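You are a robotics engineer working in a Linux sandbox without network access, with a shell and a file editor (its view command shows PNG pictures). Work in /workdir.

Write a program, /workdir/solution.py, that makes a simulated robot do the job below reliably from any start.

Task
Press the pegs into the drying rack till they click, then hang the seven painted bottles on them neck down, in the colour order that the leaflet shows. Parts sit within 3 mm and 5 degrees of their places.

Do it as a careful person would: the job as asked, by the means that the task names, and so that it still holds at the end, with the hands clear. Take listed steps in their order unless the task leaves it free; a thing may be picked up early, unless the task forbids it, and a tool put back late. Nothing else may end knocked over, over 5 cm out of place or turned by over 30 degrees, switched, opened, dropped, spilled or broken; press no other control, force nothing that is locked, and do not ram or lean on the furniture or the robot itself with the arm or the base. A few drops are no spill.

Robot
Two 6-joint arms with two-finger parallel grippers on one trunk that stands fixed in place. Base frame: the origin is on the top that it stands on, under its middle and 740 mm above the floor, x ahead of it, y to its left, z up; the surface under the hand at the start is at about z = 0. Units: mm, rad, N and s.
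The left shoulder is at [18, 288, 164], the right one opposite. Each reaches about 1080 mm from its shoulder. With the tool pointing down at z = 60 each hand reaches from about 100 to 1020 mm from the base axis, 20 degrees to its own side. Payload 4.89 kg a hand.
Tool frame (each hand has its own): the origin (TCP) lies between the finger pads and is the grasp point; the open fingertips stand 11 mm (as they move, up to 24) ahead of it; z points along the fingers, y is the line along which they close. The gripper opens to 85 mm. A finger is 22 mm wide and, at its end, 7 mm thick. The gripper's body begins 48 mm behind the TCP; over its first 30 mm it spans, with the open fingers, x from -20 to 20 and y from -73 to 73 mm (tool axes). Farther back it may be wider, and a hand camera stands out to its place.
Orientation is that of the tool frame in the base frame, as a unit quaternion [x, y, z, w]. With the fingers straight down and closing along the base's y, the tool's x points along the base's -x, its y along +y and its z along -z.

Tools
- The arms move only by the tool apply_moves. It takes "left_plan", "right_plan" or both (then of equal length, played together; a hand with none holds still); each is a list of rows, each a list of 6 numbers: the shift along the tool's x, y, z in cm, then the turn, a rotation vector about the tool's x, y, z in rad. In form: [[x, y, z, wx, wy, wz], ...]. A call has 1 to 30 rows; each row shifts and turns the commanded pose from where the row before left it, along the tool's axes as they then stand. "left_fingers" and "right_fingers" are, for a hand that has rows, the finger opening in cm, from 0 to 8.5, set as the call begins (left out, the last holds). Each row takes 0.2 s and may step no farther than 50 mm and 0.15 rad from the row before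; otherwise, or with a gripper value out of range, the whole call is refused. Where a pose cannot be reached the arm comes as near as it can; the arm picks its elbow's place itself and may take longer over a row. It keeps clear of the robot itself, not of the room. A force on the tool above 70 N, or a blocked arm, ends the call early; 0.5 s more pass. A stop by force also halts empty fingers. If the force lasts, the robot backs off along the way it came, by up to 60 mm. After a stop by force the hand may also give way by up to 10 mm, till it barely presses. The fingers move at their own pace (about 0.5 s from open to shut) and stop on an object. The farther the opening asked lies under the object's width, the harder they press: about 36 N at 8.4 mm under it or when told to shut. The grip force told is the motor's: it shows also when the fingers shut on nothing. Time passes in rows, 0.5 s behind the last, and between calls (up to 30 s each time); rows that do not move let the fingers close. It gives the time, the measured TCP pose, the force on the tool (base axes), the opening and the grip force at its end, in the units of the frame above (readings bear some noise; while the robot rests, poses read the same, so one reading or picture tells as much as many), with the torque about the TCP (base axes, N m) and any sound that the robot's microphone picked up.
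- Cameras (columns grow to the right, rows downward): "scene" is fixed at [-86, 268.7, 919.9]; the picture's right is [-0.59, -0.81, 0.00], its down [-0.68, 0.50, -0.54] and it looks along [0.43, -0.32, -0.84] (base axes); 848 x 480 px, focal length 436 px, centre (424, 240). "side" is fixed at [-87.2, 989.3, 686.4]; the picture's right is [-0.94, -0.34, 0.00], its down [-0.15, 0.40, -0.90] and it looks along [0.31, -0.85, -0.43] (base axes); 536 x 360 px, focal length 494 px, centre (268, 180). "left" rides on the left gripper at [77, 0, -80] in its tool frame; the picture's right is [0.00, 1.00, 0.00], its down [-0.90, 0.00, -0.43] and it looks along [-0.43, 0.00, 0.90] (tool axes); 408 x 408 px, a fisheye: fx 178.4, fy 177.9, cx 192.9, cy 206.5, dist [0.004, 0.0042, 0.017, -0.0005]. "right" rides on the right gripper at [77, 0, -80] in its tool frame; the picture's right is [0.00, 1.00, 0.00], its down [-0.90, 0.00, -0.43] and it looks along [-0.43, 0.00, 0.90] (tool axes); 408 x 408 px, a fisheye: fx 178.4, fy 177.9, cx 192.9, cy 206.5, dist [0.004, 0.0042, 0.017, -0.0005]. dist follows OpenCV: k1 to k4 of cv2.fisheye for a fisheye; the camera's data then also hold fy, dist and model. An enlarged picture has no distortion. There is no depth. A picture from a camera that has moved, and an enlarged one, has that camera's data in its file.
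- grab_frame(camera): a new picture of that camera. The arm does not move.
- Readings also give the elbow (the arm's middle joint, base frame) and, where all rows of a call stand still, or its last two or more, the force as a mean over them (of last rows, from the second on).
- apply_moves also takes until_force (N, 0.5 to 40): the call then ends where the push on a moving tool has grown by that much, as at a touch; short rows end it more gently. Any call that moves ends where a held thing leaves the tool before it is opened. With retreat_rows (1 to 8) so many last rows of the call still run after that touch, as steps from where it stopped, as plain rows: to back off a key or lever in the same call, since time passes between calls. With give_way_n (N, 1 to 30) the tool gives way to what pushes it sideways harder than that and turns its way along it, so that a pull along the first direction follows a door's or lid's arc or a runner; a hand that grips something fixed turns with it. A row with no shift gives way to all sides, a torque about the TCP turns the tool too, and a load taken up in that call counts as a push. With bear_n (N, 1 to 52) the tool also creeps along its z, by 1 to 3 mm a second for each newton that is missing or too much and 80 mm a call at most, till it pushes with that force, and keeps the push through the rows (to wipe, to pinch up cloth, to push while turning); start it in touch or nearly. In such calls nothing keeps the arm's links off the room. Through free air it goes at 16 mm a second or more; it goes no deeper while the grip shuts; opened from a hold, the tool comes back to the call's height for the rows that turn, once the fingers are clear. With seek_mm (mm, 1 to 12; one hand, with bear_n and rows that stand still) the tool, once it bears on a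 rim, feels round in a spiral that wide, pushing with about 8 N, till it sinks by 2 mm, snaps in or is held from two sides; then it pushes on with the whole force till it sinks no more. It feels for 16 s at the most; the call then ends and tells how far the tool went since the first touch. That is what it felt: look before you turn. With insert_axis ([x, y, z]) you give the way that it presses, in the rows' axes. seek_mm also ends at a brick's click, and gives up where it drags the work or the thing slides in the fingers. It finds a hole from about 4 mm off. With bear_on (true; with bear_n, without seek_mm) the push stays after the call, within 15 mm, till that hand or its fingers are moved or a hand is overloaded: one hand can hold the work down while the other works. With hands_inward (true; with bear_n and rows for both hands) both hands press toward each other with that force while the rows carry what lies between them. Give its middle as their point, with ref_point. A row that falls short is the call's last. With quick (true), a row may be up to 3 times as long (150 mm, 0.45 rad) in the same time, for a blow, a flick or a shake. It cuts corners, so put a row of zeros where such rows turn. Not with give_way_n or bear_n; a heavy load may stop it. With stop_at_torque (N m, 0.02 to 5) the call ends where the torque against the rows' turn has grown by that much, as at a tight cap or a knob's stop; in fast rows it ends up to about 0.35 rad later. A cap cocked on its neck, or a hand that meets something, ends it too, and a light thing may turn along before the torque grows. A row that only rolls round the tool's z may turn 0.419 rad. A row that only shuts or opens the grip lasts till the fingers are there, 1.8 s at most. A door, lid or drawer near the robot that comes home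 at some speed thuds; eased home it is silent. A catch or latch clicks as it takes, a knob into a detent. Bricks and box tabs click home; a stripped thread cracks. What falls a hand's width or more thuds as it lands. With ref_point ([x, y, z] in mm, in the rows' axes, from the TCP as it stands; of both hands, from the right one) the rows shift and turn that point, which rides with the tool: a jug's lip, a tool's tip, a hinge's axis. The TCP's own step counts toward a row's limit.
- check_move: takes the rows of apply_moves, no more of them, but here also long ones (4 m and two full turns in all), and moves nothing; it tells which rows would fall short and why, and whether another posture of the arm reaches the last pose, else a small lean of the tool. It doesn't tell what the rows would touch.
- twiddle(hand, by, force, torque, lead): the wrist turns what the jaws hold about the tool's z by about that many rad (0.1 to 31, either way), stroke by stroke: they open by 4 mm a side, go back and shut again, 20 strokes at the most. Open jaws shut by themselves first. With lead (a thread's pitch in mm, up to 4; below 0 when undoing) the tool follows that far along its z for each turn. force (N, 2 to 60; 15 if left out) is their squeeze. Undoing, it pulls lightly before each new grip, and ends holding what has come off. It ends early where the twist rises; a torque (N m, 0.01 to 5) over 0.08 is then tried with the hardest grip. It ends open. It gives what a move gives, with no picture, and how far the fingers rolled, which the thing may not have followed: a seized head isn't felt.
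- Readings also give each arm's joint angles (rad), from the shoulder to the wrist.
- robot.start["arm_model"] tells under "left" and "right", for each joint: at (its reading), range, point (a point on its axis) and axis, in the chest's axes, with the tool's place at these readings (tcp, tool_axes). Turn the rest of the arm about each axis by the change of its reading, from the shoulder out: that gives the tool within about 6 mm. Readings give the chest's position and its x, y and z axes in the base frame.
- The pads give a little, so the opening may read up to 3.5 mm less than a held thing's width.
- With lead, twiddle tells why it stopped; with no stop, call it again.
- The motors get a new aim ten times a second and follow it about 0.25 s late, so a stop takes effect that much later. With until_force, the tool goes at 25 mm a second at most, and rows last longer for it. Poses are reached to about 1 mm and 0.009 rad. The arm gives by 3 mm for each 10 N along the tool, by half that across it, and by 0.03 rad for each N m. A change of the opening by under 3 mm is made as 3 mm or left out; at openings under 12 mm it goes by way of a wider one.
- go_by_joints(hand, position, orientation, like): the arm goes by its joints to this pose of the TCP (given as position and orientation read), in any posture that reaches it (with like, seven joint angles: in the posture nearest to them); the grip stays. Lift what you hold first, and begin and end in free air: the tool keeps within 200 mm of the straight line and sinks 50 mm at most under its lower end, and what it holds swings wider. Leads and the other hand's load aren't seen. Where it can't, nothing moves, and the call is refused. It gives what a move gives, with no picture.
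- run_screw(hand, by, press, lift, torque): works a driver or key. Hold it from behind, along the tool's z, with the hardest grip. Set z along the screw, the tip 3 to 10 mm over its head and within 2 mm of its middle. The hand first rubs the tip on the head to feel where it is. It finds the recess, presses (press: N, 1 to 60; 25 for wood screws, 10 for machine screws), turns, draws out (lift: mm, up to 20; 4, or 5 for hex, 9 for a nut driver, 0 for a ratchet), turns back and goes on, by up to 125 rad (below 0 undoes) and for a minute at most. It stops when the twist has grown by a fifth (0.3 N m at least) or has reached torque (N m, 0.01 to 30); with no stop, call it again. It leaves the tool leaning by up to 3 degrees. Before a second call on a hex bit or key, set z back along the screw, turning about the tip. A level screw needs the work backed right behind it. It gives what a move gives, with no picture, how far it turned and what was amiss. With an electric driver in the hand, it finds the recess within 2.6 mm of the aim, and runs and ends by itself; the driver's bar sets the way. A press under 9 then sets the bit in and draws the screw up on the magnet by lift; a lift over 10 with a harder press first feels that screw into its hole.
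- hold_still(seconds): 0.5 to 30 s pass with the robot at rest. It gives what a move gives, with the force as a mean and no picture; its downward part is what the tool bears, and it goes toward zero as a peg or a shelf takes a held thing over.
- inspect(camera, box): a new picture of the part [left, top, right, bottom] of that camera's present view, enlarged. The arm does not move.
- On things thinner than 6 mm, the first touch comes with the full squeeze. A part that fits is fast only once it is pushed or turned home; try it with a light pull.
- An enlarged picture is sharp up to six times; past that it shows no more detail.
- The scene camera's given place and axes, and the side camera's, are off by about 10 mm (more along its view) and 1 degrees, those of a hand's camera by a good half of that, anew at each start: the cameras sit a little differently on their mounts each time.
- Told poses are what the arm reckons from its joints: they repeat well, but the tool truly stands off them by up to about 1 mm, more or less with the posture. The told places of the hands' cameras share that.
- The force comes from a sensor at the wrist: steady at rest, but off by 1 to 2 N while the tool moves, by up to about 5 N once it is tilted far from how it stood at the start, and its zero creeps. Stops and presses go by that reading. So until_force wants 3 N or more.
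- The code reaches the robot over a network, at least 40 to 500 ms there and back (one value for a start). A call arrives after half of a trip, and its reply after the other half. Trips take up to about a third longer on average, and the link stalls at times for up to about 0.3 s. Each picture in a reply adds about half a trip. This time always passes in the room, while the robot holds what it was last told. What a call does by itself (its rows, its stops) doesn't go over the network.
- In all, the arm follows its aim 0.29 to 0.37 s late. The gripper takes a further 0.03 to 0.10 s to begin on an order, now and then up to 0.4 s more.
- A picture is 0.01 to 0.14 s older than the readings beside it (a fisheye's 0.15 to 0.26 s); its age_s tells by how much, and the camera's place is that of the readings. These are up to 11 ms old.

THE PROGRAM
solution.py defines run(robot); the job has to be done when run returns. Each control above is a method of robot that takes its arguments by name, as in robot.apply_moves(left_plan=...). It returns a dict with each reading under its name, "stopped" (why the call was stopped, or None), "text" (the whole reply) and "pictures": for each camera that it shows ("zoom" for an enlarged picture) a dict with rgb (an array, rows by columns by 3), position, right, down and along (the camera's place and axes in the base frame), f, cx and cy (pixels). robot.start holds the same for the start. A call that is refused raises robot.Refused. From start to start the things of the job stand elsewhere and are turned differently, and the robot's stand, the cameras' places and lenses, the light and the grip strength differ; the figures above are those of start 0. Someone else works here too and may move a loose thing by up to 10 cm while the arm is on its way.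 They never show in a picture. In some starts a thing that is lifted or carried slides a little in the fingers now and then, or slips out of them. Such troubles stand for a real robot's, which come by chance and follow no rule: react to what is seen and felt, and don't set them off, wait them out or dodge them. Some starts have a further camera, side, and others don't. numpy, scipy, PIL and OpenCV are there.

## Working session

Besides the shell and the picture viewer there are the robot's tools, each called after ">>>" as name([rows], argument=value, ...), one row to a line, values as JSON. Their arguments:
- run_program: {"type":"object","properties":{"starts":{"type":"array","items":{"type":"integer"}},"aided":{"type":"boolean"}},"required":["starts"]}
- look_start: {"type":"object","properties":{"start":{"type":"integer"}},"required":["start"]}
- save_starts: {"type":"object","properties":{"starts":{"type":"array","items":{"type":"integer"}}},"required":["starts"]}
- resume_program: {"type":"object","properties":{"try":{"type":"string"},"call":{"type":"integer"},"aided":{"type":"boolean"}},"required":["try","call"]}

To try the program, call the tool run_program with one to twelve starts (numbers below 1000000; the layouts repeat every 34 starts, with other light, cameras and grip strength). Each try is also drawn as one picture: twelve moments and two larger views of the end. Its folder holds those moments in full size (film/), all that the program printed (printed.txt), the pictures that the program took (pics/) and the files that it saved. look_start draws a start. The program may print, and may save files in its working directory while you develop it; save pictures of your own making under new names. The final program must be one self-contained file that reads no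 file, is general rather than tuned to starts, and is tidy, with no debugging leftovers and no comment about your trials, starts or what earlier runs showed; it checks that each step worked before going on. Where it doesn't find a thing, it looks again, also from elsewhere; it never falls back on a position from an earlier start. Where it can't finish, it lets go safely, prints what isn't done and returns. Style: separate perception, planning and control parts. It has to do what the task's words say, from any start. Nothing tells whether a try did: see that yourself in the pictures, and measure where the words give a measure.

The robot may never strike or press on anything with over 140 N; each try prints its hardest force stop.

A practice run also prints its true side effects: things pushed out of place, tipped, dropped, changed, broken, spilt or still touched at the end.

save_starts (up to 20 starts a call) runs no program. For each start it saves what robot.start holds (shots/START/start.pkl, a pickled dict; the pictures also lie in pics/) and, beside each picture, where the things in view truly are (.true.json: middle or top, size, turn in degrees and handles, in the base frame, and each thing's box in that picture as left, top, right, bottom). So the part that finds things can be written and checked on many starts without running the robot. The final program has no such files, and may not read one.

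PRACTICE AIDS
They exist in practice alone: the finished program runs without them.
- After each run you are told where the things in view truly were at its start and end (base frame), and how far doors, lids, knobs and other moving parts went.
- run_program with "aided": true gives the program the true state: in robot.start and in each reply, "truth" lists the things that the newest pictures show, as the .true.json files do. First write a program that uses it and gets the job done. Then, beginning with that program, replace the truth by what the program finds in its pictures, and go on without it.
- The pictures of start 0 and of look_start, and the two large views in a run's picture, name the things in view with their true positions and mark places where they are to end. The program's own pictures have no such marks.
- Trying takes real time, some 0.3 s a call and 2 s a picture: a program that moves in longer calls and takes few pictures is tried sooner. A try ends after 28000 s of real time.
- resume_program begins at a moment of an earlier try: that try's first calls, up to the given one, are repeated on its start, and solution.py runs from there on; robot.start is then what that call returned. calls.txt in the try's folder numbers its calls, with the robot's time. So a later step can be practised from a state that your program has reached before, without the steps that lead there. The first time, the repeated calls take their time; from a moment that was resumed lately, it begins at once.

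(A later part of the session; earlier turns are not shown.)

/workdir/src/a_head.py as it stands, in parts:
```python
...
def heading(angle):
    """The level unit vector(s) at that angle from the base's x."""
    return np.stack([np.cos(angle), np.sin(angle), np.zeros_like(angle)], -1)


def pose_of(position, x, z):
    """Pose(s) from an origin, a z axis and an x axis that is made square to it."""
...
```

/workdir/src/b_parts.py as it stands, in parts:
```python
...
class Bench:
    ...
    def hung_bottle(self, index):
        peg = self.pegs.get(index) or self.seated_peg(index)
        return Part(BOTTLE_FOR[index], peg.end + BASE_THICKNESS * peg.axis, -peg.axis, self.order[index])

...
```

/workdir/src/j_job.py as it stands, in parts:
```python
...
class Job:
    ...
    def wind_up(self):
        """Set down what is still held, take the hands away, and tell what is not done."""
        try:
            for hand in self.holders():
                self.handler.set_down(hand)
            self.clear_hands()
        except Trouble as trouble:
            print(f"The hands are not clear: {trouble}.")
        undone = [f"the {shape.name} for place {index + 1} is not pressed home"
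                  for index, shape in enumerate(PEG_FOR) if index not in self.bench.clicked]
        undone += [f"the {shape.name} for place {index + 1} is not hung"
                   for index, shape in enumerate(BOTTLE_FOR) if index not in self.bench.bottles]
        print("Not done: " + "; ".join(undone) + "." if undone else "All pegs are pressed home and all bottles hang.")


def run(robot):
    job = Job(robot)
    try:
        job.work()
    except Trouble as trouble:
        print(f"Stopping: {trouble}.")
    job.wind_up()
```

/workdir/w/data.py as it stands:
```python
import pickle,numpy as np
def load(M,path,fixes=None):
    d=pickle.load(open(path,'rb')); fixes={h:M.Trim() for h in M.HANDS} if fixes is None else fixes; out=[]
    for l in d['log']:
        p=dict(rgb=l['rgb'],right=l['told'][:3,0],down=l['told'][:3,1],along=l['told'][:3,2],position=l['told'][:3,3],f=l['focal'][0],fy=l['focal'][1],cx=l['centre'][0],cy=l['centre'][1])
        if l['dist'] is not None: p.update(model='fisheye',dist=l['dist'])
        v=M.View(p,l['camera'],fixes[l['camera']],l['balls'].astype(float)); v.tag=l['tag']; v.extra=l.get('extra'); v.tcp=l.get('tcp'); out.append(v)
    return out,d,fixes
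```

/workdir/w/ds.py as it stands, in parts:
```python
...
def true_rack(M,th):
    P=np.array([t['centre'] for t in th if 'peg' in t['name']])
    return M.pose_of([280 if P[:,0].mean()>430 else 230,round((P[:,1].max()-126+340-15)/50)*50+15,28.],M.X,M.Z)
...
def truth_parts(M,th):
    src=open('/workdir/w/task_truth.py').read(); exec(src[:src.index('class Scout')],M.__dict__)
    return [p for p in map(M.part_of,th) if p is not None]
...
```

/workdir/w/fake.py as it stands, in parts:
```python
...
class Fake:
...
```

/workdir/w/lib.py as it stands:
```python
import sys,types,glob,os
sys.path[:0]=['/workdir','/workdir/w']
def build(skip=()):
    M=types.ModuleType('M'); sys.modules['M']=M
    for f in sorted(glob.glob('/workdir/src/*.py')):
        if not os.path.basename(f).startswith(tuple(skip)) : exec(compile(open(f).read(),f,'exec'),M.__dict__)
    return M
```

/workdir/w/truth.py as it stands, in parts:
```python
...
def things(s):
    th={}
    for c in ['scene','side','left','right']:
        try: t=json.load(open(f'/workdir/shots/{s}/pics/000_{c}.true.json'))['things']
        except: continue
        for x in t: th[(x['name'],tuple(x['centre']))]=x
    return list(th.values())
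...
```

```bash
cd /workdir/w; cat truth.py; cat > t9.py <<'E'
# kinematic run of the real Job with perception replaced by the truth
import sys,time,io,contextlib,os
from ds import *
from fake import Fake
from truth import things
for n in map(int,sys.argv[1:]):
    M=build(); th=things(n); P=truth_parts(M,th); rack=true_rack(M,th)
    pegs=sorted([p for p in P if p.shape in M.PEGS],key=lambda p:p.foot[1]); bc=np.mean([p.middle for p in pegs],0)-[110,0,0]
    bot=[p for p in P if p.shape in M.BOTTLES]
    for p in bot:
        if p.lying and p.axis@(p.middle-bc)<0: p.foot,p.axis=p.end,-p.axis
    order='black pink black pink white blue pink'.split(); rnd=np.random.default_rng(n)
    for sh,cols in ((M.CORDIAL,order[:3]),(M.MINI,order[3:])):
        for p,c in zip([p for p in bot if p.shape is sh],rnd.permutation(cols)): p.colour=str(c)
    L=([t for t in th if 'leaflet' in t['name'] and 'drying' in t['name']]+[dict(centre=[rack[0,3]+335,rack[1,3]-90,133],yaw=-90)])[0]
    f=M.heading(np.radians(L['yaw']+90)); left=np.cross(M.Z,f); up=np.cos(0.54)*M.Z+np.sin(0.54)*f
    plan=M.pose_of(np.array(L['centre'])*[1,1,0]-96*f+64.5*up-126*left,up,np.cross(up,left))
    M.find_rack=lambda v:rack; M.bottle_guesses=lambda v,r:list(bot); M.rack_tint=lambda v,r:np.zeros(3); cal=[]
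    def calibrate(V,r,t): cal.append(len(V)); return rack,dict(left=9,right=9)
    M.calibrate=calibrate; M.find_holder=lambda v,r:np.array([p.foot for p in pegs]); M.standing_pegs=lambda v,s:list(pegs); M.find_plan=lambda v,s:plan
    M.read_plan=lambda *a:order; M.find_bottles=lambda v,r:list(bot)
    S=M.Scout; S.second_look=lambda s,v,p:p; S.confirm=lambda s,h,p:(pegs.remove(p) if p in pegs else bot.remove(p)) or p; S.measure_load=lambda *a,**k:None; S.sight_place=lambda *a:np.zeros(3); S.hanging_at=lambda s,v,i:s.bench.hung_bottle(i)
    la=S.look_around; looks=[]
    def look(s,*a): r=la(s,*a); looks.append(len(r)); return r
    S.look_around=look
    t=time.time(); fk=Fake(n,M); o=io.StringIO()
    with contextlib.redirect_stdout(o): M.run(fk)
    print(n,round(fk.st['time']),fk.calls,round(time.time()-t),looks,o.getvalue().replace('All pegs are pressed home and all bottles hang.\n','OK')[:500].replace('\n',' | '),flush=True)
E
timeout 280 python t9.py 0 12; (nice python t9.py $(seq 1 33) > /tmp/o9 2>&1 &)
```

```text
import json,pickle
def things(s):
    th={}
    for c in ['scene','side','left','right']:
        try: t=json.load(open(f'/workdir/shots/{s}/pics/000_{c}.true.json'))['things']
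        except: continue
        for x in t: th[(x['name'],tuple(x['centre']))]=x
    return list(th.values())
def start(s): return pickle.load(open(f'/workdir/shots/{s}/start.pkl','rb'))
import numpy as np
def part_of(M,t):
    sh={s.name:s for s in M.BOTTLES+M.PEGS}.get(t['name'])
    if sh is None: return None
    c=np.array(t['centre'],float); y=np.radians(t['yaw']); ti=np.radians(t['tilt'])
    a=np.array([np.sin(y)*np.sin(ti),-np.cos(y)*np.sin(ti),np.cos(ti)])
    return M.Part(sh,c-a*sh.length/2,a)
0 783 292 36 [5, 5, 3] OK
12 744 282 26 [5, 5, 3] OK
```

>>> run_program(starts=[70,76,81], aided=true)

```text
start 70: the program ran to its end; ended at 2072 s after 1771 calls; force stops 0; side effects: none; picture: runs/012_start70/film.png
truly, at the start (base frame, mm): mini bottle middle [142.0, -41.0, 19.0], turned -91.0 degrees; mini bottle middle [135.0, -103.0, 20.0], turned 92.0 degrees; mini bottle middle [212.0, 90.0, 59.0], turned 87.0 degrees; mini bottle middle [262.0, -73.0, 59.0], turned 177.0 degrees; cordial bottle middle [400.0, -56.0, 74.0], turned 92.0 degrees; cordial bottle middle [362.0, 104.0, 74.0], turned -29.0 degrees; cordial bottle middle [391.0, -258.0, 65.0], turned -23.0 degrees; short peg middle [460.0, 101.0, 80.0], turned -90.0 degrees; short peg middle [460.0, 17.0, 80.0], turned -90.0 degrees; short peg middle [460.0, -25.0, 80.0], turned -90.0 degrees; short peg middle [460.0, -151.0, 80.0], turned -90.0 degrees; long peg middle [460.0, 59.0, 95.0], turned -90.0 degrees; long peg middle [460.0, -67.0, 95.0], turned -90.0 degrees; long peg middle [460.0, -109.0, 95.0], turned -90.0 degrees; drying rack leaflet middle [629.0, 236.0, 133.0], turned -89.0 degrees; fingertip dauber middle [432.0, 475.0, 50.0], turned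 -90.0 degrees
truly, at the end (base frame, mm): mini bottle middle [244.0, 210.0, 98.0], turned -15.0 degrees; mini bottle middle [244.0, 350.0, 98.0], turned 165.0 degrees; mini bottle middle [244.0, 280.0, 98.0], turned -178.0 degrees; mini bottle middle [244.0, 420.0, 98.0], turned -163.0 degrees; cordial bottle middle [318.0, 388.0, 93.0], turned 118.0 degrees; cordial bottle middle [316.0, 64.0, 74.0], turned -128.0 degrees; cordial bottle middle [317.0, 243.0, 113.0], turned -137.0 degrees; short peg middle [244.0, 420.0, 75.0], turned -179.0 degrees; short peg middle [244.0, 350.0, 75.0], turned -150.0 degrees; short peg middle [244.0, 210.0, 75.0], turned -58.0 degrees; short peg middle [244.0, 280.0, 75.0], turned 90.0 degrees; long peg middle [339.0, 292.0, 99.0], turned -77.0 degrees; long peg middle [266.0, 443.0, 33.0], turned 30.0 degrees; long peg middle [316.0, 245.0, 90.0], turned -64.0 degrees; bottle board middle [350.0, -25.0, 22.0], turned -90.0 degrees
g.
Trying again: the pink cordial bottle does not go over its peg.
Trying again: the pink cordial bottle does not go over its peg.
Setback: the pink cordial bottle does not get to its place.
Setback: the pink cordial bottle has left the left hand.
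Setback: no part that is wanted next is in reach.
Setback: no part that is wanted next is in reach.
Setback: no part that is wanted next is in reach.
Setback: no part that is wanted next is in reach.
Setback: no part that is wanted next is in reach.
Setback: no part that is wanted next is in reach.
Setback: no part that is wanted next is in reach.
Setback: no part that is wanted next is in reach.
Setback: no part that is wanted next is in reach.
Setback: no part that is wanted next is in reach.
Setback: no part that is wanted next is in reach.
Stopping: there were too many setbacks.
Not done: the cordial bottle for place 2 is not hung.
END 2072

start 76: the program ran to its end; ended at 1986 s after 1661 calls; force stops 0; side effects: none; picture: runs/012_start76/film.png
truly, at the start (base frame, mm): mini bottle middle [211.0, -281.0, 59.0], turned -172.0 degrees; mini bottle middle [300.0, -259.0, 59.0], turned -115.0 degrees; mini bottle middle [145.0, -17.0, 19.0], turned 88.0 degrees; mini bottle middle [136.0, -72.0, 20.0], turned -91.0 degrees; cordial bottle middle [381.0, -354.0, 65.0], turned -47.0 degrees; cordial bottle middle [327.0, -30.0, 74.0], turned 58.0 degrees; cordial bottle middle [406.0, -173.0, 74.0], turned 95.0 degrees; short peg middle [460.0, 1.0, 80.0], turned -90.0 degrees; short peg middle [460.0, -83.0, 80.0], turned -90.0 degrees; short peg middle [460.0, -125.0, 80.0], turned -90.0 degrees; short peg middle [460.0, -251.0, 80.0], turned -90.0 degrees; long peg middle [460.0, -41.0, 95.0], turned -90.0 degrees; long peg middle [460.0, -167.0, 95.0], turned -90.0 degrees; long peg middle [460.0, -209.0, 95.0], turned -90.0 degrees; drying rack leaflet middle [624.0, 128.0, 133.0], turned -93.0 degrees; bottle board middle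 [350.0, -125.0, 22.0], turned -90.0 degrees
truly, at the end (base frame, mm): mini bottle middle [210.0, -281.0, 59.0], turned -172.0 degrees; mini bottle middle [299.0, -259.0, 59.0], turned -115.0 degrees; mini bottle middle [145.0, -17.0, 19.0], turned 88.0 degrees; mini bottle middle [136.0, -72.0, 20.0], turned -91.0 degrees; cordial bottle middle [381.0, -354.0, 65.0], turned -47.0 degrees; cordial bottle middle [326.0, -30.0, 74.0], turned 58.0 degrees; cordial bottle middle [405.0, -173.0, 74.0], turned 95.0 degrees; short peg middle [244.0, 250.0, 75.0], turned -59.0 degrees; short peg middle [244.0, 180.0, 75.0], turned -60.0 degrees; short peg middle [244.0, 110.0, 75.0], turned -61.0 degrees; short peg middle [244.0, 320.0, 75.0], turned -30.0 degrees; long peg middle [316.0, 285.0, 91.0], turned -156.0 degrees; long peg middle [316.0, 215.0, 90.0], turned -47.0 degrees; long peg middle [191.0, -124.0, 12.0], turned -68.0 degrees; bottle board middle [349.0, -125.0, 22.0], turned -90.0 degrees; drying rack leaflet middle [624.0, 128.0, 133.0], turned -93.0 degrees
k: the long peg does not get to its place.
Setback: the long peg is not seen in its place.
Setback: no part that is wanted next is in reach.
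Setback: no part that is wanted next is in reach.
Setback: no part that is wanted next is in reach.
Setback: no part that is wanted next is in reach.
Setback: no part that is wanted next is in reach.
Setback: no part that is wanted next is in reach.
Setback: no part that is wanted next is in reach.
Setback: no part that is wanted next is in reach.
Setback: no part that is wanted next is in reach.
Setback: no part that is wanted next is in reach.
Setback: no part that is wanted next is in reach.
Setback: no part that is wanted next is in reach.
Stopping: there were too many setbacks.
Not done: the long peg for place 3 is not pressed home; the cordial bottle for place 1 is not hung; the cordial bottle for place 2 is not hung; the cordial bott
END 1986

start 81: the program ran to its end; ended at 2124 s after 1684 calls; force stops 0; side effects: none; picture: runs/012_start81/film.png
truly, at the start (base frame, mm): mini bottle middle [140.0, -206.0, 20.0], turned 87.0 degrees; mini bottle middle [274.0, -299.0, 20.0], turned 179.0 degrees; mini bottle middle [415.0, 2.0, 59.0], turned -106.0 degrees; mini bottle middle [138.0, -153.0, 20.0], turned -92.0 degrees; cordial bottle middle [539.0, -180.0, 65.0], turned 77.0 degrees; cordial bottle middle [318.0, 20.0, 74.0], turned 149.0 degrees; cordial bottle middle [411.0, -77.0, 74.0], turned -19.0 degrees; short peg middle [460.0, 51.0, 80.0], turned -90.0 degrees; short peg middle [460.0, -33.0, 80.0], turned -90.0 degrees; short peg middle [460.0, -75.0, 80.0], turned -90.0 degrees; short peg middle [460.0, -201.0, 80.0], turned -90.0 degrees; long peg middle [460.0, 9.0, 95.0], turned -90.0 degrees; long peg middle [460.0, -117.0, 95.0], turned -90.0 degrees; long peg middle [460.0, -159.0, 95.0], turned -90.0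 degrees; drying rack leaflet middle [629.0, 216.0, 133.0], turned -91.0 degrees; fingertip dauber middle [431.0, 425.0, 50.0], turned -90.0 degrees
truly, at the end (base frame, mm): mini bottle middle [245.0, 159.0, 98.0], turned 134.0 degrees; mini bottle middle [243.0, 300.0, 98.0], turned -92.0 degrees; mini bottle middle [244.0, 230.0, 98.0], turned -45.0 degrees; mini bottle middle [242.0, 371.0, 98.0], turned 39.0 degrees; cordial bottle middle [315.0, 197.0, 113.0], turned 102.0 degrees; cordial bottle middle [315.0, 265.0, 93.0], turned 61.0 degrees; cordial bottle middle [316.0, 335.0, 93.0], turned 74.0 degrees; short peg middle [244.0, 370.0, 75.0], turned 30.0 degrees; short peg middle [244.0, 230.0, 75.0], turned -62.0 degrees; short peg middle [244.0, 160.0, 75.0], turned -60.0 degrees; short peg middle [244.0, 300.0, 75.0], turned 91.0 degrees; long peg middle [255.0, 421.0, 32.0], turned 1.0 degrees; long peg middle [400.0, 420.0, 5.0], turned -171.0 degrees; long peg middle [316.0, 195.0, 90.0], turned -61.0 degrees; bottle board middle [351.0, -75.0, 22.0], turned -90.0 degrees
ain: there is no free way for the right arm.
Trying again: there is no free way for the right arm.
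Setback: there is no free way for the left arm.
Setback: there is no free way for the left arm.
Setback: there is no free way for the left arm.
Setback: there is no free way for the left arm.
Setback: the pink mini bottle is no longer in its place.
Setback: no part that is wanted next is in reach.
Setback: no part that is wanted next is in reach.
Setback: no part that is wanted next is in reach.
Setback: no part that is wanted next is in reach.
Setback: no part that is wanted next is in reach.
Setback: no part that is wanted next is in reach.
Setback: no part that is wanted next is in reach.
Setback: no part that is wanted next is in reach.
Setback: no part that is wanted next is in reach.
Stopping: there were too many setbacks.
Not done: the cordial bottle for place 2 is not hung.
END 2124
```

```bash
cd /workdir; cat /tmp/o9 | cut -c1-150 | grep -v 'OK$'; wc -l /tmp/o9; head -60 runs/012_start70/out.txt | cut -c1-200; echo; grep -n -A28 '==== 2' runs/012_start76/out.txt | head -50 | cut -c1-200
```

```text
4 928 334 30 [5, 5] Setback: no part that is wanted next is in reach. | Setback: no part that is wanted next is in reach. | Setback: no part that is w
21 886 330 29 [5, 5] Setback: no part that is wanted next is in reach. | Setback: no part that is wanted next is in reach. | Setback: no part that is 
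33 /tmp/o9
94 calibrate [280.5 314.   29.2] -0.05 {'left': 7, 'right': 5}
94 search ['black', 'pink', 'black', 'pink', 'white', 'blue', 'pink'] missing [] [('pink cordial bottle', [363.0, 104.0, 74.0], ''), ('black cordial bottle', [401.0, -57.0, 74.0], ''), ('black cordial
94 next_errand ==== 0 long peg [461. -68.  94.] left 143 [ 0.  0. -1.] > left [ 0.  0. -1.]
125 confirm c0.78/1.0 [-1.1  1.1 -0.1] err [-0.  -0.2 -0.6] tilt 0.2/0
144 fit_load 1 c0.85/0.8 foot [-1.8  1.1  5.6] end [-8.8  1.   5.8] err [-4.6  2.8 -6.2] tilt 2.3/0
144 sight_place c0.76/1.0 [-1.1  1.1  0. ]
146 fit_load 1 c0.88/0.8 foot [-0.1 -0.   0. ] end [-0.1  0.2  0. ] err [-4.6  2.8 -6.2] tilt 0.3/2
146 sight_place c0.73/1.0 [-0.9  0.6  0. ]
151 feel short [ 0.4 -0.2 12.9] F [-0.2  0.1  0.6]
163 press False z 119.4 F [ 0.3  0.4 -0.2]
166 next_errand ==== 1 long peg [461.  58.  94.] left 143 [ 0.  0. -1.] > left [ 0.  0. -1.]
171 confirm c0.83/1.0 [-1.5  0.8 -0.3] err [-0.4 -0.5 -0.8] tilt 0.1/0
189 fit_load 1 c0.82/0.8 foot [-2.4  0.8  4.8] end [-8.4  0.7  5. ] err [-2.9  3.6 -6. ] tilt 2.0/0
189 sight_place c0.79/1.0 [-0.8  1.  -0. ]
191 fit_load 1 c0.85/0.8 foot [-0.4 -0.3  0.1] end [-0.1  0.2  0. ] err [-3.4  4.5 -5.8] tilt 0.4/2
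191 sight_place c0.75/1.0 [-0.9  0.6  0. ]
196 feel short [-0.   0.5 13.2] F [-0.1 -0.2  1.3]
208 press False z 119.2 F [ 0.5  0.3 -0.2]
211 next_errand ==== 2 long peg [ 461. -110.   94.] left 143 [ 0.  0. -1.] > left [ 0.  0. -1.]
216 confirm c0.72/1.0 [-1.4  1.2 -0.2] err [-0.3 -0.1 -0.7] tilt 0.1/0
234 fit_load 1 c0.73/0.8 foot [-0.4  1.1 -0.5] end [-1.   0.5 -0.5] err [-0.9  0.3  0.3] tilt 0.2/0
234 sight_place c0.74/1.0 [-0.6  0.9 -0. ]
240 feel short [-0.5 -0.1  4.5] F [-0.1 -0.3 -0.6]
249 feel short [-0.4  0.6 19.1] F [-0.3  0.2  0.2]
251 press True z 171.6 F [-0.2 -0.4 35.3]
253 next_errand ==== 3 short peg [461. 100.  80.] left 113 [ 0.3  0.  -1. ] > left [ 0.3  0.  -1. ]
258 confirm c0.76/1.0 [-1.6  0.5  0.4] err [-0.5 -0.8 -0.1] tilt 0.2/0
278 fit_load 1 c0.67/0.7 foot [-1.2 -0.7 -0.5] end [-0.8 -0.4 -0.4] err [-0.2 -0.7 -0.3] tilt 0.1/0
278 sight_place c0.71/1.0 [0.1 0.  0. ]
284 feel short [-1. -0.  3.] F [-0.4  0.   0.5]
293 feel short [-0.6  0.1 19.7] F [-0.2 -0.1  0.2]
296 press True z 141.5 F [ 0.7 -0.3 35.2]
298 next_errand ==== 4 short peg [461.  16.  80.] left 113 [ 0.  0. -1.] > left [ 0.  0. -1.]
304 confirm c0.67/1.0 [-1.9  0.3 -0.1] err [ 0.2 -1.1 -0.6] tilt 0.1/0
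323 fit_load 1 c0.72/0.8 foot [ 0.1  0.3 -0.1] end [-0.3 -0.  -0.1] err [-1.2 -1.6  0.6] tilt 0.4/0
323 sight_place c0.76/1.0 [-0.6 -0.7 -0. ]
329 feel short [-0.2 -0.3  3.7] F [ 0.1  0.  -0.9]
338 feel short [-0.1 -0.1 18.8] F [ 0.2 -0.3 -0.5]
340 press True z 141.5 F [ 0.   0.3 35.5]
342 next_errand ==== 5 short peg [ 461. -152.   80.] right 113 [ 0.  0. -1.] > right [ 0.  0. -1.]
348 confirm c0.82/1.0 [0.1 1.1 0.2] err [ 1.2 -0.2 -0.3] tilt 0.0/0
Trying again: there is no free way for the right arm.
378 fit_load 1 c0.72/0.8 foot [ 2.1 -1.5  0.2] end [ 0.5 -0.7  0.2] err [0.3 1.1 0.2] tilt 0.8/0
378 sight_place c0.86/1.0 [ 0.6 -1.4 -0. ]
381 fit_load 1 c0.72/0.8 foot [ 0.2 -0.   0.2] end [ 0.1 -0.2  0.2] err [1.1 0.7 0.1] tilt 0.4/0
381 sight_place c0.87/1.0 [ 0.7 -1.3 -0. ]
395 feel short [-0.6  0.2 19.5] F [-0.1 -0.3  0.5]
398 press True z 141.1 F [ 0.3 -0.1 32.4]
400 next_errand ==== 6 short peg [461. -26.  80.] right 113 [ 0.  0. -1.] > right [ 0.  0. -1.]
405 confirm c0.81/1.0 [0.4 1.6 0.1] err [ 1.5  0.3 -0.4] tilt 0.1/0
423 fit_load 1 c0.72/0.8 foot [-0.2 -1.2 -0.6] end [-1.2 -0.8 -0.6] err [ 0.   1.1 -0.5] tilt 0.4/0
423 sight_place c0.86/1.0 [ 0.4 -1.2  0. ]
429 feel short [0.1 0.1 3.6] F [ 0.4 -0.4  0.3]
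437 feel short [ 0.1  0.8 19.8] F [-0.2 -0.3  0.9]
439 press True z 141.1 F [ 0.1 -0.3 33.8]
441 next_errand ==== 0 black cordial bottle [401. -57.  74.] right 121 [ 0.  0. -1.] > left [0. 0. 1.]
446 confirm c0.88/1.0 [0.9 1.3 0.7] err [1.9 0.  0.8] tilt 0.1/0
468 fit_load 2 c0.63/1.9 foot [-1.  -1.   0.8] end [-0.2 -1.1  0.8] err [0.7 0.  0.7] tilt 71.1/71
487 fit_load 1 c0.86/1.0 foot [ 0.1 -0.7  0.2] end [-0.8 -0.9  0.2] err [-0.4 -1.3  0.4] tilt 179.5/180
487 sight_place c0.13/1.0 [0. 0. 0.]

22:225 next_errand ==== 2 long peg [ 460. -209.   94.] right 143 [ 0.  0. -1.] > right [ 0.  0. -1.]
23-230 confirm c0.78/1.0 [-0.5  0.8 -0.3] err [-0.9  1.3 -0.8] tilt 0.0/0
24-251 fit_load 1 c0.87/0.9 foot [-1.8  0.1  4.8] end [-7.8  0.4  5. ] err [-2.9  4.8 -5.5] tilt 2.1/0
25-251 sight_place c0.85/1.0 [-0.8  0.6 -0. ]
26-254 fit_load 1 c0.84/0.9 foot [-0.   0.1  0.1] end [-0.1  0.2  0.1] err [-3.2  4.8 -5.3] tilt 0.1/2
27-254 sight_place c0.83/1.0 [-0.9  0.8  0. ]
28-259 feel short [ 0.9  0.4 14.9] F [ 0.2 -0.2  0.8]
29-Trying again: the long peg does not go into its hole.
30-267 fit_load 1 c0.78/0.9 foot [ 0.2  0.8 -0. ] end [-0.1  0.5 -0. ] err [-2.3  4.8 -5.6] tilt 0.2/2
31-267 sight_place c0.84/1.0 [-0.6  1.   0. ]
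32-272 feel short [ 0.3 -0.1 14.8] F [-0.1  0.3  0.8]
33-Trying again: the long peg does not go into its hole.
34-280 fit_load 1 c0.82/0.9 foot [ 0.4 -0.3  0.1] end [ 0.  -0.2  0.1] err [-0.8  5.4 -5.4] tilt 0.2/2
35-280 sight_place c0.87/1.0 [-0.7  0.8  0. ]
36-286 feel short [ 0.7 -0.2 14.8] F [ 0.  -0.1  0.3]
37-Trying again: the long peg does not go into its hole.
38-296 fit_load 1 c0.77/0.9 foot [ 1.  -0.1  0.1] end [0.1 0.  0.1] err [ 0.6  4.9 -5. ] tilt 0.1/2
39-296 sight_place c0.91/1.0 [-0.4  0.9  0. ]
40-302 feel short [ 1.2  0.4 14.5] F [0.4 0.2 0.8]
41-Trying again: the long peg does not go into its hole.
42-Setback: the long peg does not get to its place.
43-315 feel short [ 2.  -0.5 11.4] F [0.4 0.2 0.5]
44:319 next_errand ==== 2 long peg [ 282. -140.   86.] right 143 [ 0.  0. -1.] > right [ 0.  0. -1.]
45-Setback: the long peg is not seen in its place.
46-432 search ['black', 'pink', 'black', 'pink', 'white', 'blue', 'pink'] missing [('long peg', '')] [('pink cordial bottle', [328.0, -31.0, 74.0], ''), ('black cordial bottle', [380.0, -353.0, 65.0],
47-432 next_errand ==== 3 short peg [ 460. -251.   80.] right 113 [ 0.  0. -1.] > right [ 0.  0. -1.]
48-447 confirm c0.80/1.0 [-0.8  0.5  0.1] err [-1.2  1.  -0.4] tilt 0.0/0
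49-472 fit_load 1 c0.73/0.8 foot [0.1 0.2 0.2] end [0.2 0.3 0.2] err [-0.9  0.8  0.5] tilt 0.4/0
50-472 sight_place c0.86/1.0 [-0.8  0.6 -0. ]
51-478 feel short [-0.1  0.1  4.8] F [ 0.1 -0.7 -0.7]
52-487 feel short [ 0.2  0.3 19.3] F [0.2 0.1 0.9]
53-490 press True z 141.5 F [-0.1 -0.5 32.6]
54-492 next_errand ==== 4 short peg [459.   1.  80.] right 113 [ 0.  0. -1.] > right [ 0.  0. -1.]
55-499 confirm c0.77/1.0 [-0.6  0.3 -0.2] err [-1.2  0.7 -0.7] tilt 0.0/0
56-519 fit_load 1 c0.64/0.8 foot [-0.7  0.2 -0.1] end [-0.4  0.3 -0.1] err [-1.6  0.1 -0.6] tilt 0.1/0
57-519 sight_place c0.90/1.0 [-0.8  1.  -0. ]
58-525 feel short [0.1 0.6 4.9] F [ 0.6  0.3 -0.8]
59-534 feel short [-0.5  0.1 19.4] F [-0.3 -0.2  0.3]
60-537 press True z 141.3 F [ 0.1 -0.1 32.5]
61-539 next_errand ==== 5 short peg [459. -83.  80.] right 113 [ 0.  0. -1.] > right [ 0.  0. -1.]
62-545 confirm c0.81/1.0 [-1.3  0.4 -0.3] err [-0.8  0.8 -0.8] tilt 0.0/0
63-568 fit_load 1 c0.70/0.8 foot [-0.5  0.5 -0.4] end [-1.   0.3 -0.4] err [-1.3  1.4 -0.1] tilt 0.3/0
64-568 sight_place c0.85/1.0 [-0.6  0.9 -0. ]
65-574 feel short [0.3 0.2 5. ] F [0.4 0.2 0.1]
66-583 feel short [ 0.6  0.6 20. ] F [0.1 0.1 0.7]
67-586 press True z 141.5 F [-0.1 -0.5 33.5]
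68-588 next_errand ==== 6 short peg [ 460. -125.   80.] right 113 [ 0.  0. -1.] > right [ 0.  0. -1.]
69-593 confirm c0.79/1.0 [-1.5  0.9 -0.2] err [-0.9  1.4 -0.7] tilt 0.0/0
70-612 fit_load 1 c0.75/0.8 foot [-0.7  0.6  0.1] end [-0.1  0.5  0.1] err [-1.1  1.1  0.1] tilt 0.4/0
71-612 sight_place c0.86/1.0 [-0.5  1.  -0. ]
```

```bash
cd /workdir; ls; ls src w runs; wc -l src/*; cat w/mk.sh
```

```text
pics
runs
shots
solution.py
src
start0
w
runs:
003_start12
004_start12
005_start12
006_start12
007_start0
007_start14
007_start21
007_start3
007_start30
007_start31
008_start0
008_start12
008_start14
008_start22
008_start6
008_start8
009_start0
009_start12
009_start14
009_start22
009_start6
009_start8
010_start1
010_start12
011_start34
011_start36
011_start37
011_start40
011_start42
011_start47
011_start48
011_start51
011_start55
011_start61
011_start64
011_start67
012_start70
012_start76
012_start81

src:
a_head.py
b_parts.py
c1_view.py
c2_rack.py
c3_outline.py
c4_find.py
d1_plan.py
d2_grips.py
d3_choice.py
e_control.py
f_mover.py
g_scout.py
h_handler.py
j_job.py

w:
a.png
b.png
basic.py
c1.py
cal0.py
cal1.py
cam.py
collect.py
data.py
dev.py
ds.py
fake.py
kin.py
l1.py
lib.py
lib0.py
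lib1.py
m0.png
m1.png
m2.png
mk.sh
mont.py
p1.py
p2.py
p3.py
p4.py
p5.py
p6.py
p7.py
p8.py
p8b.py
t1.py
t2.py
t3.py
t4.py
t5.py
t6.py
t7.py
t8.py
t9.py
task_map.py
task_truth.py
truth.py
v1.py
world.py
    84 src/a_head.py
   142 src/b_parts.py
   110 src/c1_view.py
    87 src/c2_rack.py
   192 src/c3_outline.py
   252 src/c4_find.py
   325 src/d1_plan.py
   207 src/d2_grips.py
    41 src/d3_choice.py
   180 src/e_control.py
   123 src/f_mover.py
   184 src/g_scout.py
   162 src/h_handler.py
   141 src/j_job.py
  2230 total
#!/bin/sh
cd /workdir; cat src/*.py "$@" > solution.py
```

```bash
cd /workdir; cat src/a_head.py src/b_parts.py src/c1_view.py
```

```text
"""Press the pegs into the drying rack and hang the painted bottles on them, neck down.

Units are mm, rad, N and s. A pose is a 4 x 4 matrix in the base frame.
"""
import itertools
from collections import Counter
from dataclasses import dataclass, field, replace
from functools import cached_property

import cv2
import numpy as np
from scipy import ndimage, optimize
from scipy.spatial.transform import Rotation

X, Y, Z = np.eye(3)
HANDS = ("left", "right")


class Trouble(Exception):
    """A step did not work out."""


def unit(v):
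    v = np.asarray(v, float)
    return v / np.maximum(np.linalg.norm(v, axis=-1, keepdims=True), 1e-12)


def dot(a, b):
    return np.sum(np.multiply(a, b), axis=-1)


def norm(v):
    return np.linalg.norm(v, axis=-1)


def heading(angle):
    """The level unit vector(s) at that angle from the base's x."""
    return np.stack([np.cos(angle), np.sin(angle), np.zeros_like(angle)], -1)


def pose_of(position, x, z):
    """Pose(s) from an origin, a z axis and an x axis that is made square to it."""
    position, x, z = np.broadcast_arrays(np.asarray(position, float), x, unit(z))
    x = unit(x - dot(x, z)[..., None] * z)
    pose = np.zeros(z.shape[:-1] + (4, 4))
    pose[..., :3, :] = np.stack([x, np.cross(z, x), z, position], -1)
    pose[..., 3, 3] = 1
    return pose


def pose_from_vector(vector):
    """Pose(s) from six numbers: a shift and a rotation vector."""
    vector = np.asarray(vector, float)
    pose = np.zeros(vector.shape[:-1] + (4, 4))
    pose[..., :3, :3] = Rotation.from_rotvec(vector[..., 3:]).as_matrix()
    pose[..., :3, 3], pose[..., 3, 3] = vector[..., :3], 1
    return pose


def step_between(start, end):
    """Shift and rotation vector that lead from one pose to the other, in the first one's axes."""
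    step = np.linalg.inv(start) @ end
    return np.r_[step[:3, 3], Rotation.from_matrix(step[:3, :3]).as_rotvec()]


def shifted(pose, shift):
    pose = np.array(pose)
    pose[..., :3, 3] += shift
    return pose


def place(pose, points):
    return np.asarray(points) @ pose[:3, :3].T + pose[:3, 3]


def across(axis):
    """Two unit vectors square to the axis and to each other; the first one is level."""
    first = X if abs(axis[2]) > 0.999 else np.cross(Z, axis)
    first = unit(first - dot(first, axis) * axis)
    return first, np.cross(axis, first)


def angle_between(a, b):
    return np.arccos(np.clip(dot(unit(a), unit(b)), -1, 1))


# ======================================================================================
# The things of the job
# ======================================================================================

@dataclass(frozen=True)
class Shape:
    """A body of revolution, given as (height, radius) from its foot up."""

    name: str
    profile: tuple
    bore: float = 0.0

    @property
    def length(self):
        return self.profile[-1][0]

    @property
    def radius(self):
        return max(radius for _, radius in self.profile)

    def radius_at(self, height):
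        return np.interp(height, *zip(*self.profile))


CORDIAL = Shape("cordial bottle", ((0, 21), (1, 23), (4, 24), (72, 24), (78, 23.4), (84, 21.2), (90, 18), (96, 15),
                                   (102, 12.6), (108, 11.5), (124, 11.5), (126, 12), (129, 12), (130, 11.2)), 9)
MINI = Shape("mini bottle", ((0, 17), (1, 19), (4, 20), (53, 20), (58, 19.5), (63, 18), (68, 15.6), (73, 13.2),
                             (78, 11.8), (82, 11.5), (94, 11.5), (96, 12), (99, 12), (100, 11.2)), 9)
LONG_PEG = Shape("long peg", ((0, 3.5), (1.5, 5), (163.5, 5), (165, 3.5)))
SHORT_PEG = Shape("short peg", ((0, 3.5), (1.5, 5), (133.5, 5), (135, 3.5)))
BOTTLES = (CORDIAL, MINI)
PEGS = (LONG_PEG, SHORT_PEG)

RACK_SIZE, RACK_COLOUR = np.array([140.0, 300.0, 28.0]), np.array([215, 205, 186])
HOLE_RADIUS, HOLE_DEPTH = 5.5, 20.0
# The places in the rack's frame (x toward the row of three), each row from the left, with what belongs there.
HOLES = np.array([[36, y, 0] for y in (70, 0, -70)] + [[-36, y, 0] for y in (105, 35, -35, -105)], float)
PEG_FOR = (LONG_PEG,) * 3 + (SHORT_PEG,) * 4
BOTTLE_FOR = (CORDIAL,) * 3 + (MINI,) * 4
BASE_THICKNESS = 4.0
BOARD_TOP = 9.0
HOLDER_TOP, HOLDER_FLOOR, HOLDER_WIDTH, HOLDER_PITCH = 44.0, 12.0, 32.0, 42.0
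# The leaflet leans back. Its plan of the rack, drawn to a scale, lies so far up it and to the right of its middle.
LEAFLET_LEAN, LEAFLET_SIZE = 0.54, np.array([310.0, 420.0])
PLAN_SCALE, PLAN_UP, PLAN_RIGHT = 0.465, 64.5, 126.0


@dataclass(eq=False)
class Part:
    """A peg or a bottle: the middle of its foot, and the way from there to its other end."""

    shape: Shape
    foot: np.ndarray
    axis: np.ndarray
    colour: str = ""

    def point(self, height):
        return self.foot + np.multiply.outer(height, self.axis)

    @property
    def middle(self):
        return self.point(self.shape.length / 2)

    @property
    def end(self):
        return self.point(self.shape.length)

    @property
    def lying(self):
        return abs(self.axis[2]) < 0.7

    def moved(self, pose):
        return replace(self, foot=place(pose, self.foot), axis=pose[:3, :3] @ self.axis)

    def reversed(self):
        return replace(self, foot=self.end, axis=-self.axis)

    def __str__(self):
        return f"{self.colour} {self.shape.name}".strip()


@dataclass
class Bench:
    """What is known of the table: the poses of the rack's top and of the leaflet's plan, the floors of the holder's
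    slots, the colour for each place of the rack, the loose parts, by place the pegs and bottles that are in the rack,
    and where a peg has clicked."""

    rack: np.ndarray = None
    plan: np.ndarray = None
    slots: np.ndarray = None
    order: list = None
    loose: list = field(default_factory=list)
    pegs: dict = field(default_factory=dict)
    bottles: dict = field(default_factory=dict)
    clicked: set = field(default_factory=set)

    @property
    def parts(self):
        return [*self.loose, *self.pegs.values(), *self.bottles.values()]

    def hole(self, index):
        return place(self.rack, HOLES[index])

    def seated_peg(self, index):
        return Part(PEG_FOR[index], self.hole(index) - HOLE_DEPTH * Z, Z)

    def hung_bottle(self, index):
        peg = self.pegs.get(index) or self.seated_peg(index)
        return Part(BOTTLE_FOR[index], peg.end + BASE_THICKNESS * peg.axis, -peg.axis, self.order[index])

    def wanted(self):
        """How many parts of each shape and colour the rack still lacks."""
        return Counter([(shape, "") for index, shape in enumerate(PEG_FOR) if index not in self.pegs]
                       + [(shape, self.order[index]) for index, shape in enumerate(BOTTLE_FOR) if index not in self.bottles])

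    def missing(self):
        """Those of the wanted parts that have not been found."""
        return self.wanted() - Counter((part.shape, part.colour) for part in self.loose)

    def fixtures(self):
        """Boxes (pose, half size) around the fixed things that have been found. The leaflet's takes in the row of
        leaflets to its left, and the wall stands behind them."""
        boxes = []
        if self.rack is not None:
            boxes.append((shifted(self.rack, -RACK_SIZE[2] / 2 * Z), RACK_SIZE / 2))
        if self.slots is not None:
            along = self.slots[-1] - self.slots[0]
            boxes.append((pose_of(self.slots.mean(0) * [1, 1, 0] + HOLDER_TOP / 2 * Z, along, Z),
                          np.array([norm(along) / 2 + 24, HOLDER_WIDTH / 2, HOLDER_TOP / 2])))
        if self.plan is not None:
            half = np.r_[LEAFLET_SIZE / 2 + [0, 600], 60]
            boxes.append((self.plan @ pose_from_vector([half[0] - PLAN_UP, PLAN_RIGHT + 600, -60, 0, 0, 0]), half))
            boxes.append((pose_of(self.plan[:3, 3] + 660 * X, X, Z), np.array([500, 3000, 3000])))
        return boxes

    def obstacles(self):
        """The fixtures; till the leaflet is found, also all the room that things on the table and the wall may take."""
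        unknown = [(pose_of(x * X, X, Z), np.array([depth, 3000, height]))
                   for x, depth, height in ((510, 250, 180), (640, 150, 270), (1170, 500, 3000))]
        return self.fixtures() + (unknown if self.plan is None else [])


# ======================================================================================
# Perception: pictures and their geometry
# ======================================================================================

NO_BALLS = np.zeros((0, 4))


@dataclass
class Trim:
    """What is found out about a camera: how it truly sits on its mount, and its tint as logarithms of red, green, blue."""

    mount: np.ndarray = field(default_factory=lambda: np.eye(4))
    tint: np.ndarray = field(default_factory=lambda: np.zeros(3))


class View:
    """A picture with its camera's geometry, and balls that stand for the robot as it was at that time."""

    def __init__(self, picture, camera, trim, balls):
        self.camera, self.trim, self.balls = camera, trim, balls
        self.rgb = np.asarray(picture["rgb"])
        self.told = np.eye(4)
        self.told[:3] = np.array([picture[key] for key in ("right", "down", "along", "position")]).T
        self.told[:3, :3] = Rotation.from_matrix(self.told[:3, :3]).as_matrix()
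        self.focal = np.array([picture["f"], picture.get("fy", picture["f"])], float)
        self.centre = np.array([picture["cx"], picture["cy"]], float)
        self.dist = np.array(picture["dist"], float) if picture.get("model") == "fisheye" else None
        self.size = np.array(self.rgb.shape[1::-1])

    @property
    def pose(self):
        return self.told @ self.trim.mount

    @property
    def eye(self):
        return self.pose[:3, 3]

    @cached_property
    def edges(self):
        return Edges(self.rgb)

    def paint_depth(self):
        """How many pixels each pixel lies within what is neither wood nor the green mat; below 0 outside."""
        red, green, blue = np.moveaxis(self.tones(cv2.blur(self.rgb, (3, 3))), -1, 0)
        paint = ((blue - red > -0.28) & (red + blue - 2 * green > -0.28)).astype(np.uint8)
        for step, width in ((cv2.MORPH_OPEN, 3), (cv2.MORPH_CLOSE, 7)):
            paint = cv2.morphologyEx(paint, step, cv2.getStructuringElement(cv2.MORPH_ELLIPSE, (width, width)))
        gaps = ndimage.label(1 - paint)[0]
        paint[np.bincount(gaps.ravel())[gaps] < 600] = 1
        return np.clip(cv2.distanceTransform(paint, cv2.DIST_L2, 5) - cv2.distanceTransform(1 - paint, cv2.DIST_L2, 5), -500, 500)

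    def tones(self, rgb):
        return np.log(rgb + 10.0) - self.trim.tint

    def bent(self, angle):
        return angle * np.polyval(np.r_[self.dist[::-1], 1], angle ** 2)

    def project(self, points, pose=None):
        pose = self.pose if pose is None else pose
        local = (np.asarray(points) - pose[:3, 3]) @ pose[:3, :3]
        if self.dist is None:
            return self.centre + self.focal * local[..., :2] / np.maximum(local[..., 2:], 1e-3)
        aside = np.maximum(norm(local[..., :2]), 1e-9)
        return self.centre + self.focal * local[..., :2] * (self.bent(np.arctan2(aside, local[..., 2])) / aside)[..., None]

    def rays(self, pixels):
        flat = (np.asarray(pixels, float) - self.centre) / self.focal
        if self.dist is not None:
            aside, angles = np.maximum(norm(flat), 1e-9), np.linspace(0, 1.5, 300)
            flat = flat * (np.tan(np.interp(aside, self.bent(angles), angles)) / aside)[..., None]
        return unit(np.concatenate([flat, np.ones_like(flat[..., :1])], -1)) @ self.pose[:3, :3].T

    def on_level(self, pixels, height):
        """Where the rays through these pixels meet the level plane at that height."""
        rays = self.rays(pixels)
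        return self.eye + rays * ((height - self.eye[2]) / np.minimum(rays[..., 2:], -1e-3))

    def scale(self, point):
        """Pixels per mm at that point."""
        return self.focal[0] / norm(np.asarray(point) - self.eye)

    def holds(self, pixels, border=2):
        inside = ((pixels >= border) & (pixels <= self.size - 1 - border)).all(-1)
        return inside if self.dist is None else inside & (norm(pixels - self.centre) < 0.49 * self.size[0])

    def shows(self, points, screens=NO_BALLS):
        """Whether each point is in the picture, with neither the robot nor one of these balls in front of it."""
        shown = np.array(self.holds(self.project(points)))
        shown[shown] = ~hidden(self.eye, np.asarray(points)[shown], np.r_[self.balls, screens])
        return shown


def sample(image, pixels):
    """The image's values at an array of pixel positions."""
    flat = np.asarray(pixels, np.float32).reshape(-1, 2)
    padded = np.zeros(((len(flat) // 1024 + 1) * 1024, 2), np.float32)
    padded[:len(flat)] = np.clip(flat, -1, 1e4)
    values = cv2.remap(image, padded.reshape(-1, 1024, 2), None, cv2.INTER_LINEAR, borderMode=cv2.BORDER_REPLICATE)
    return values.reshape((-1,) + image.shape[2:])[:len(flat)].reshape(np.shape(pixels)[:-1] + image.shape[2:])


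def hidden(eye, points, balls):
    """Whether one of the balls (x, y, z, radius) lies on the line from the eye to each point."""
    lines, offsets = np.asarray(points) - eye, balls[:, :3] - eye
    keep = norm(offsets) > balls[:, 3] + 12
    offsets, radius = offsets[keep], balls[keep, 3]
    along = unit(lines) @ offsets.T
    return ((along > 0) & (along < norm(lines)[..., None]) & (dot(offsets, offsets) - along ** 2 < radius ** 2)).any(-1)
```

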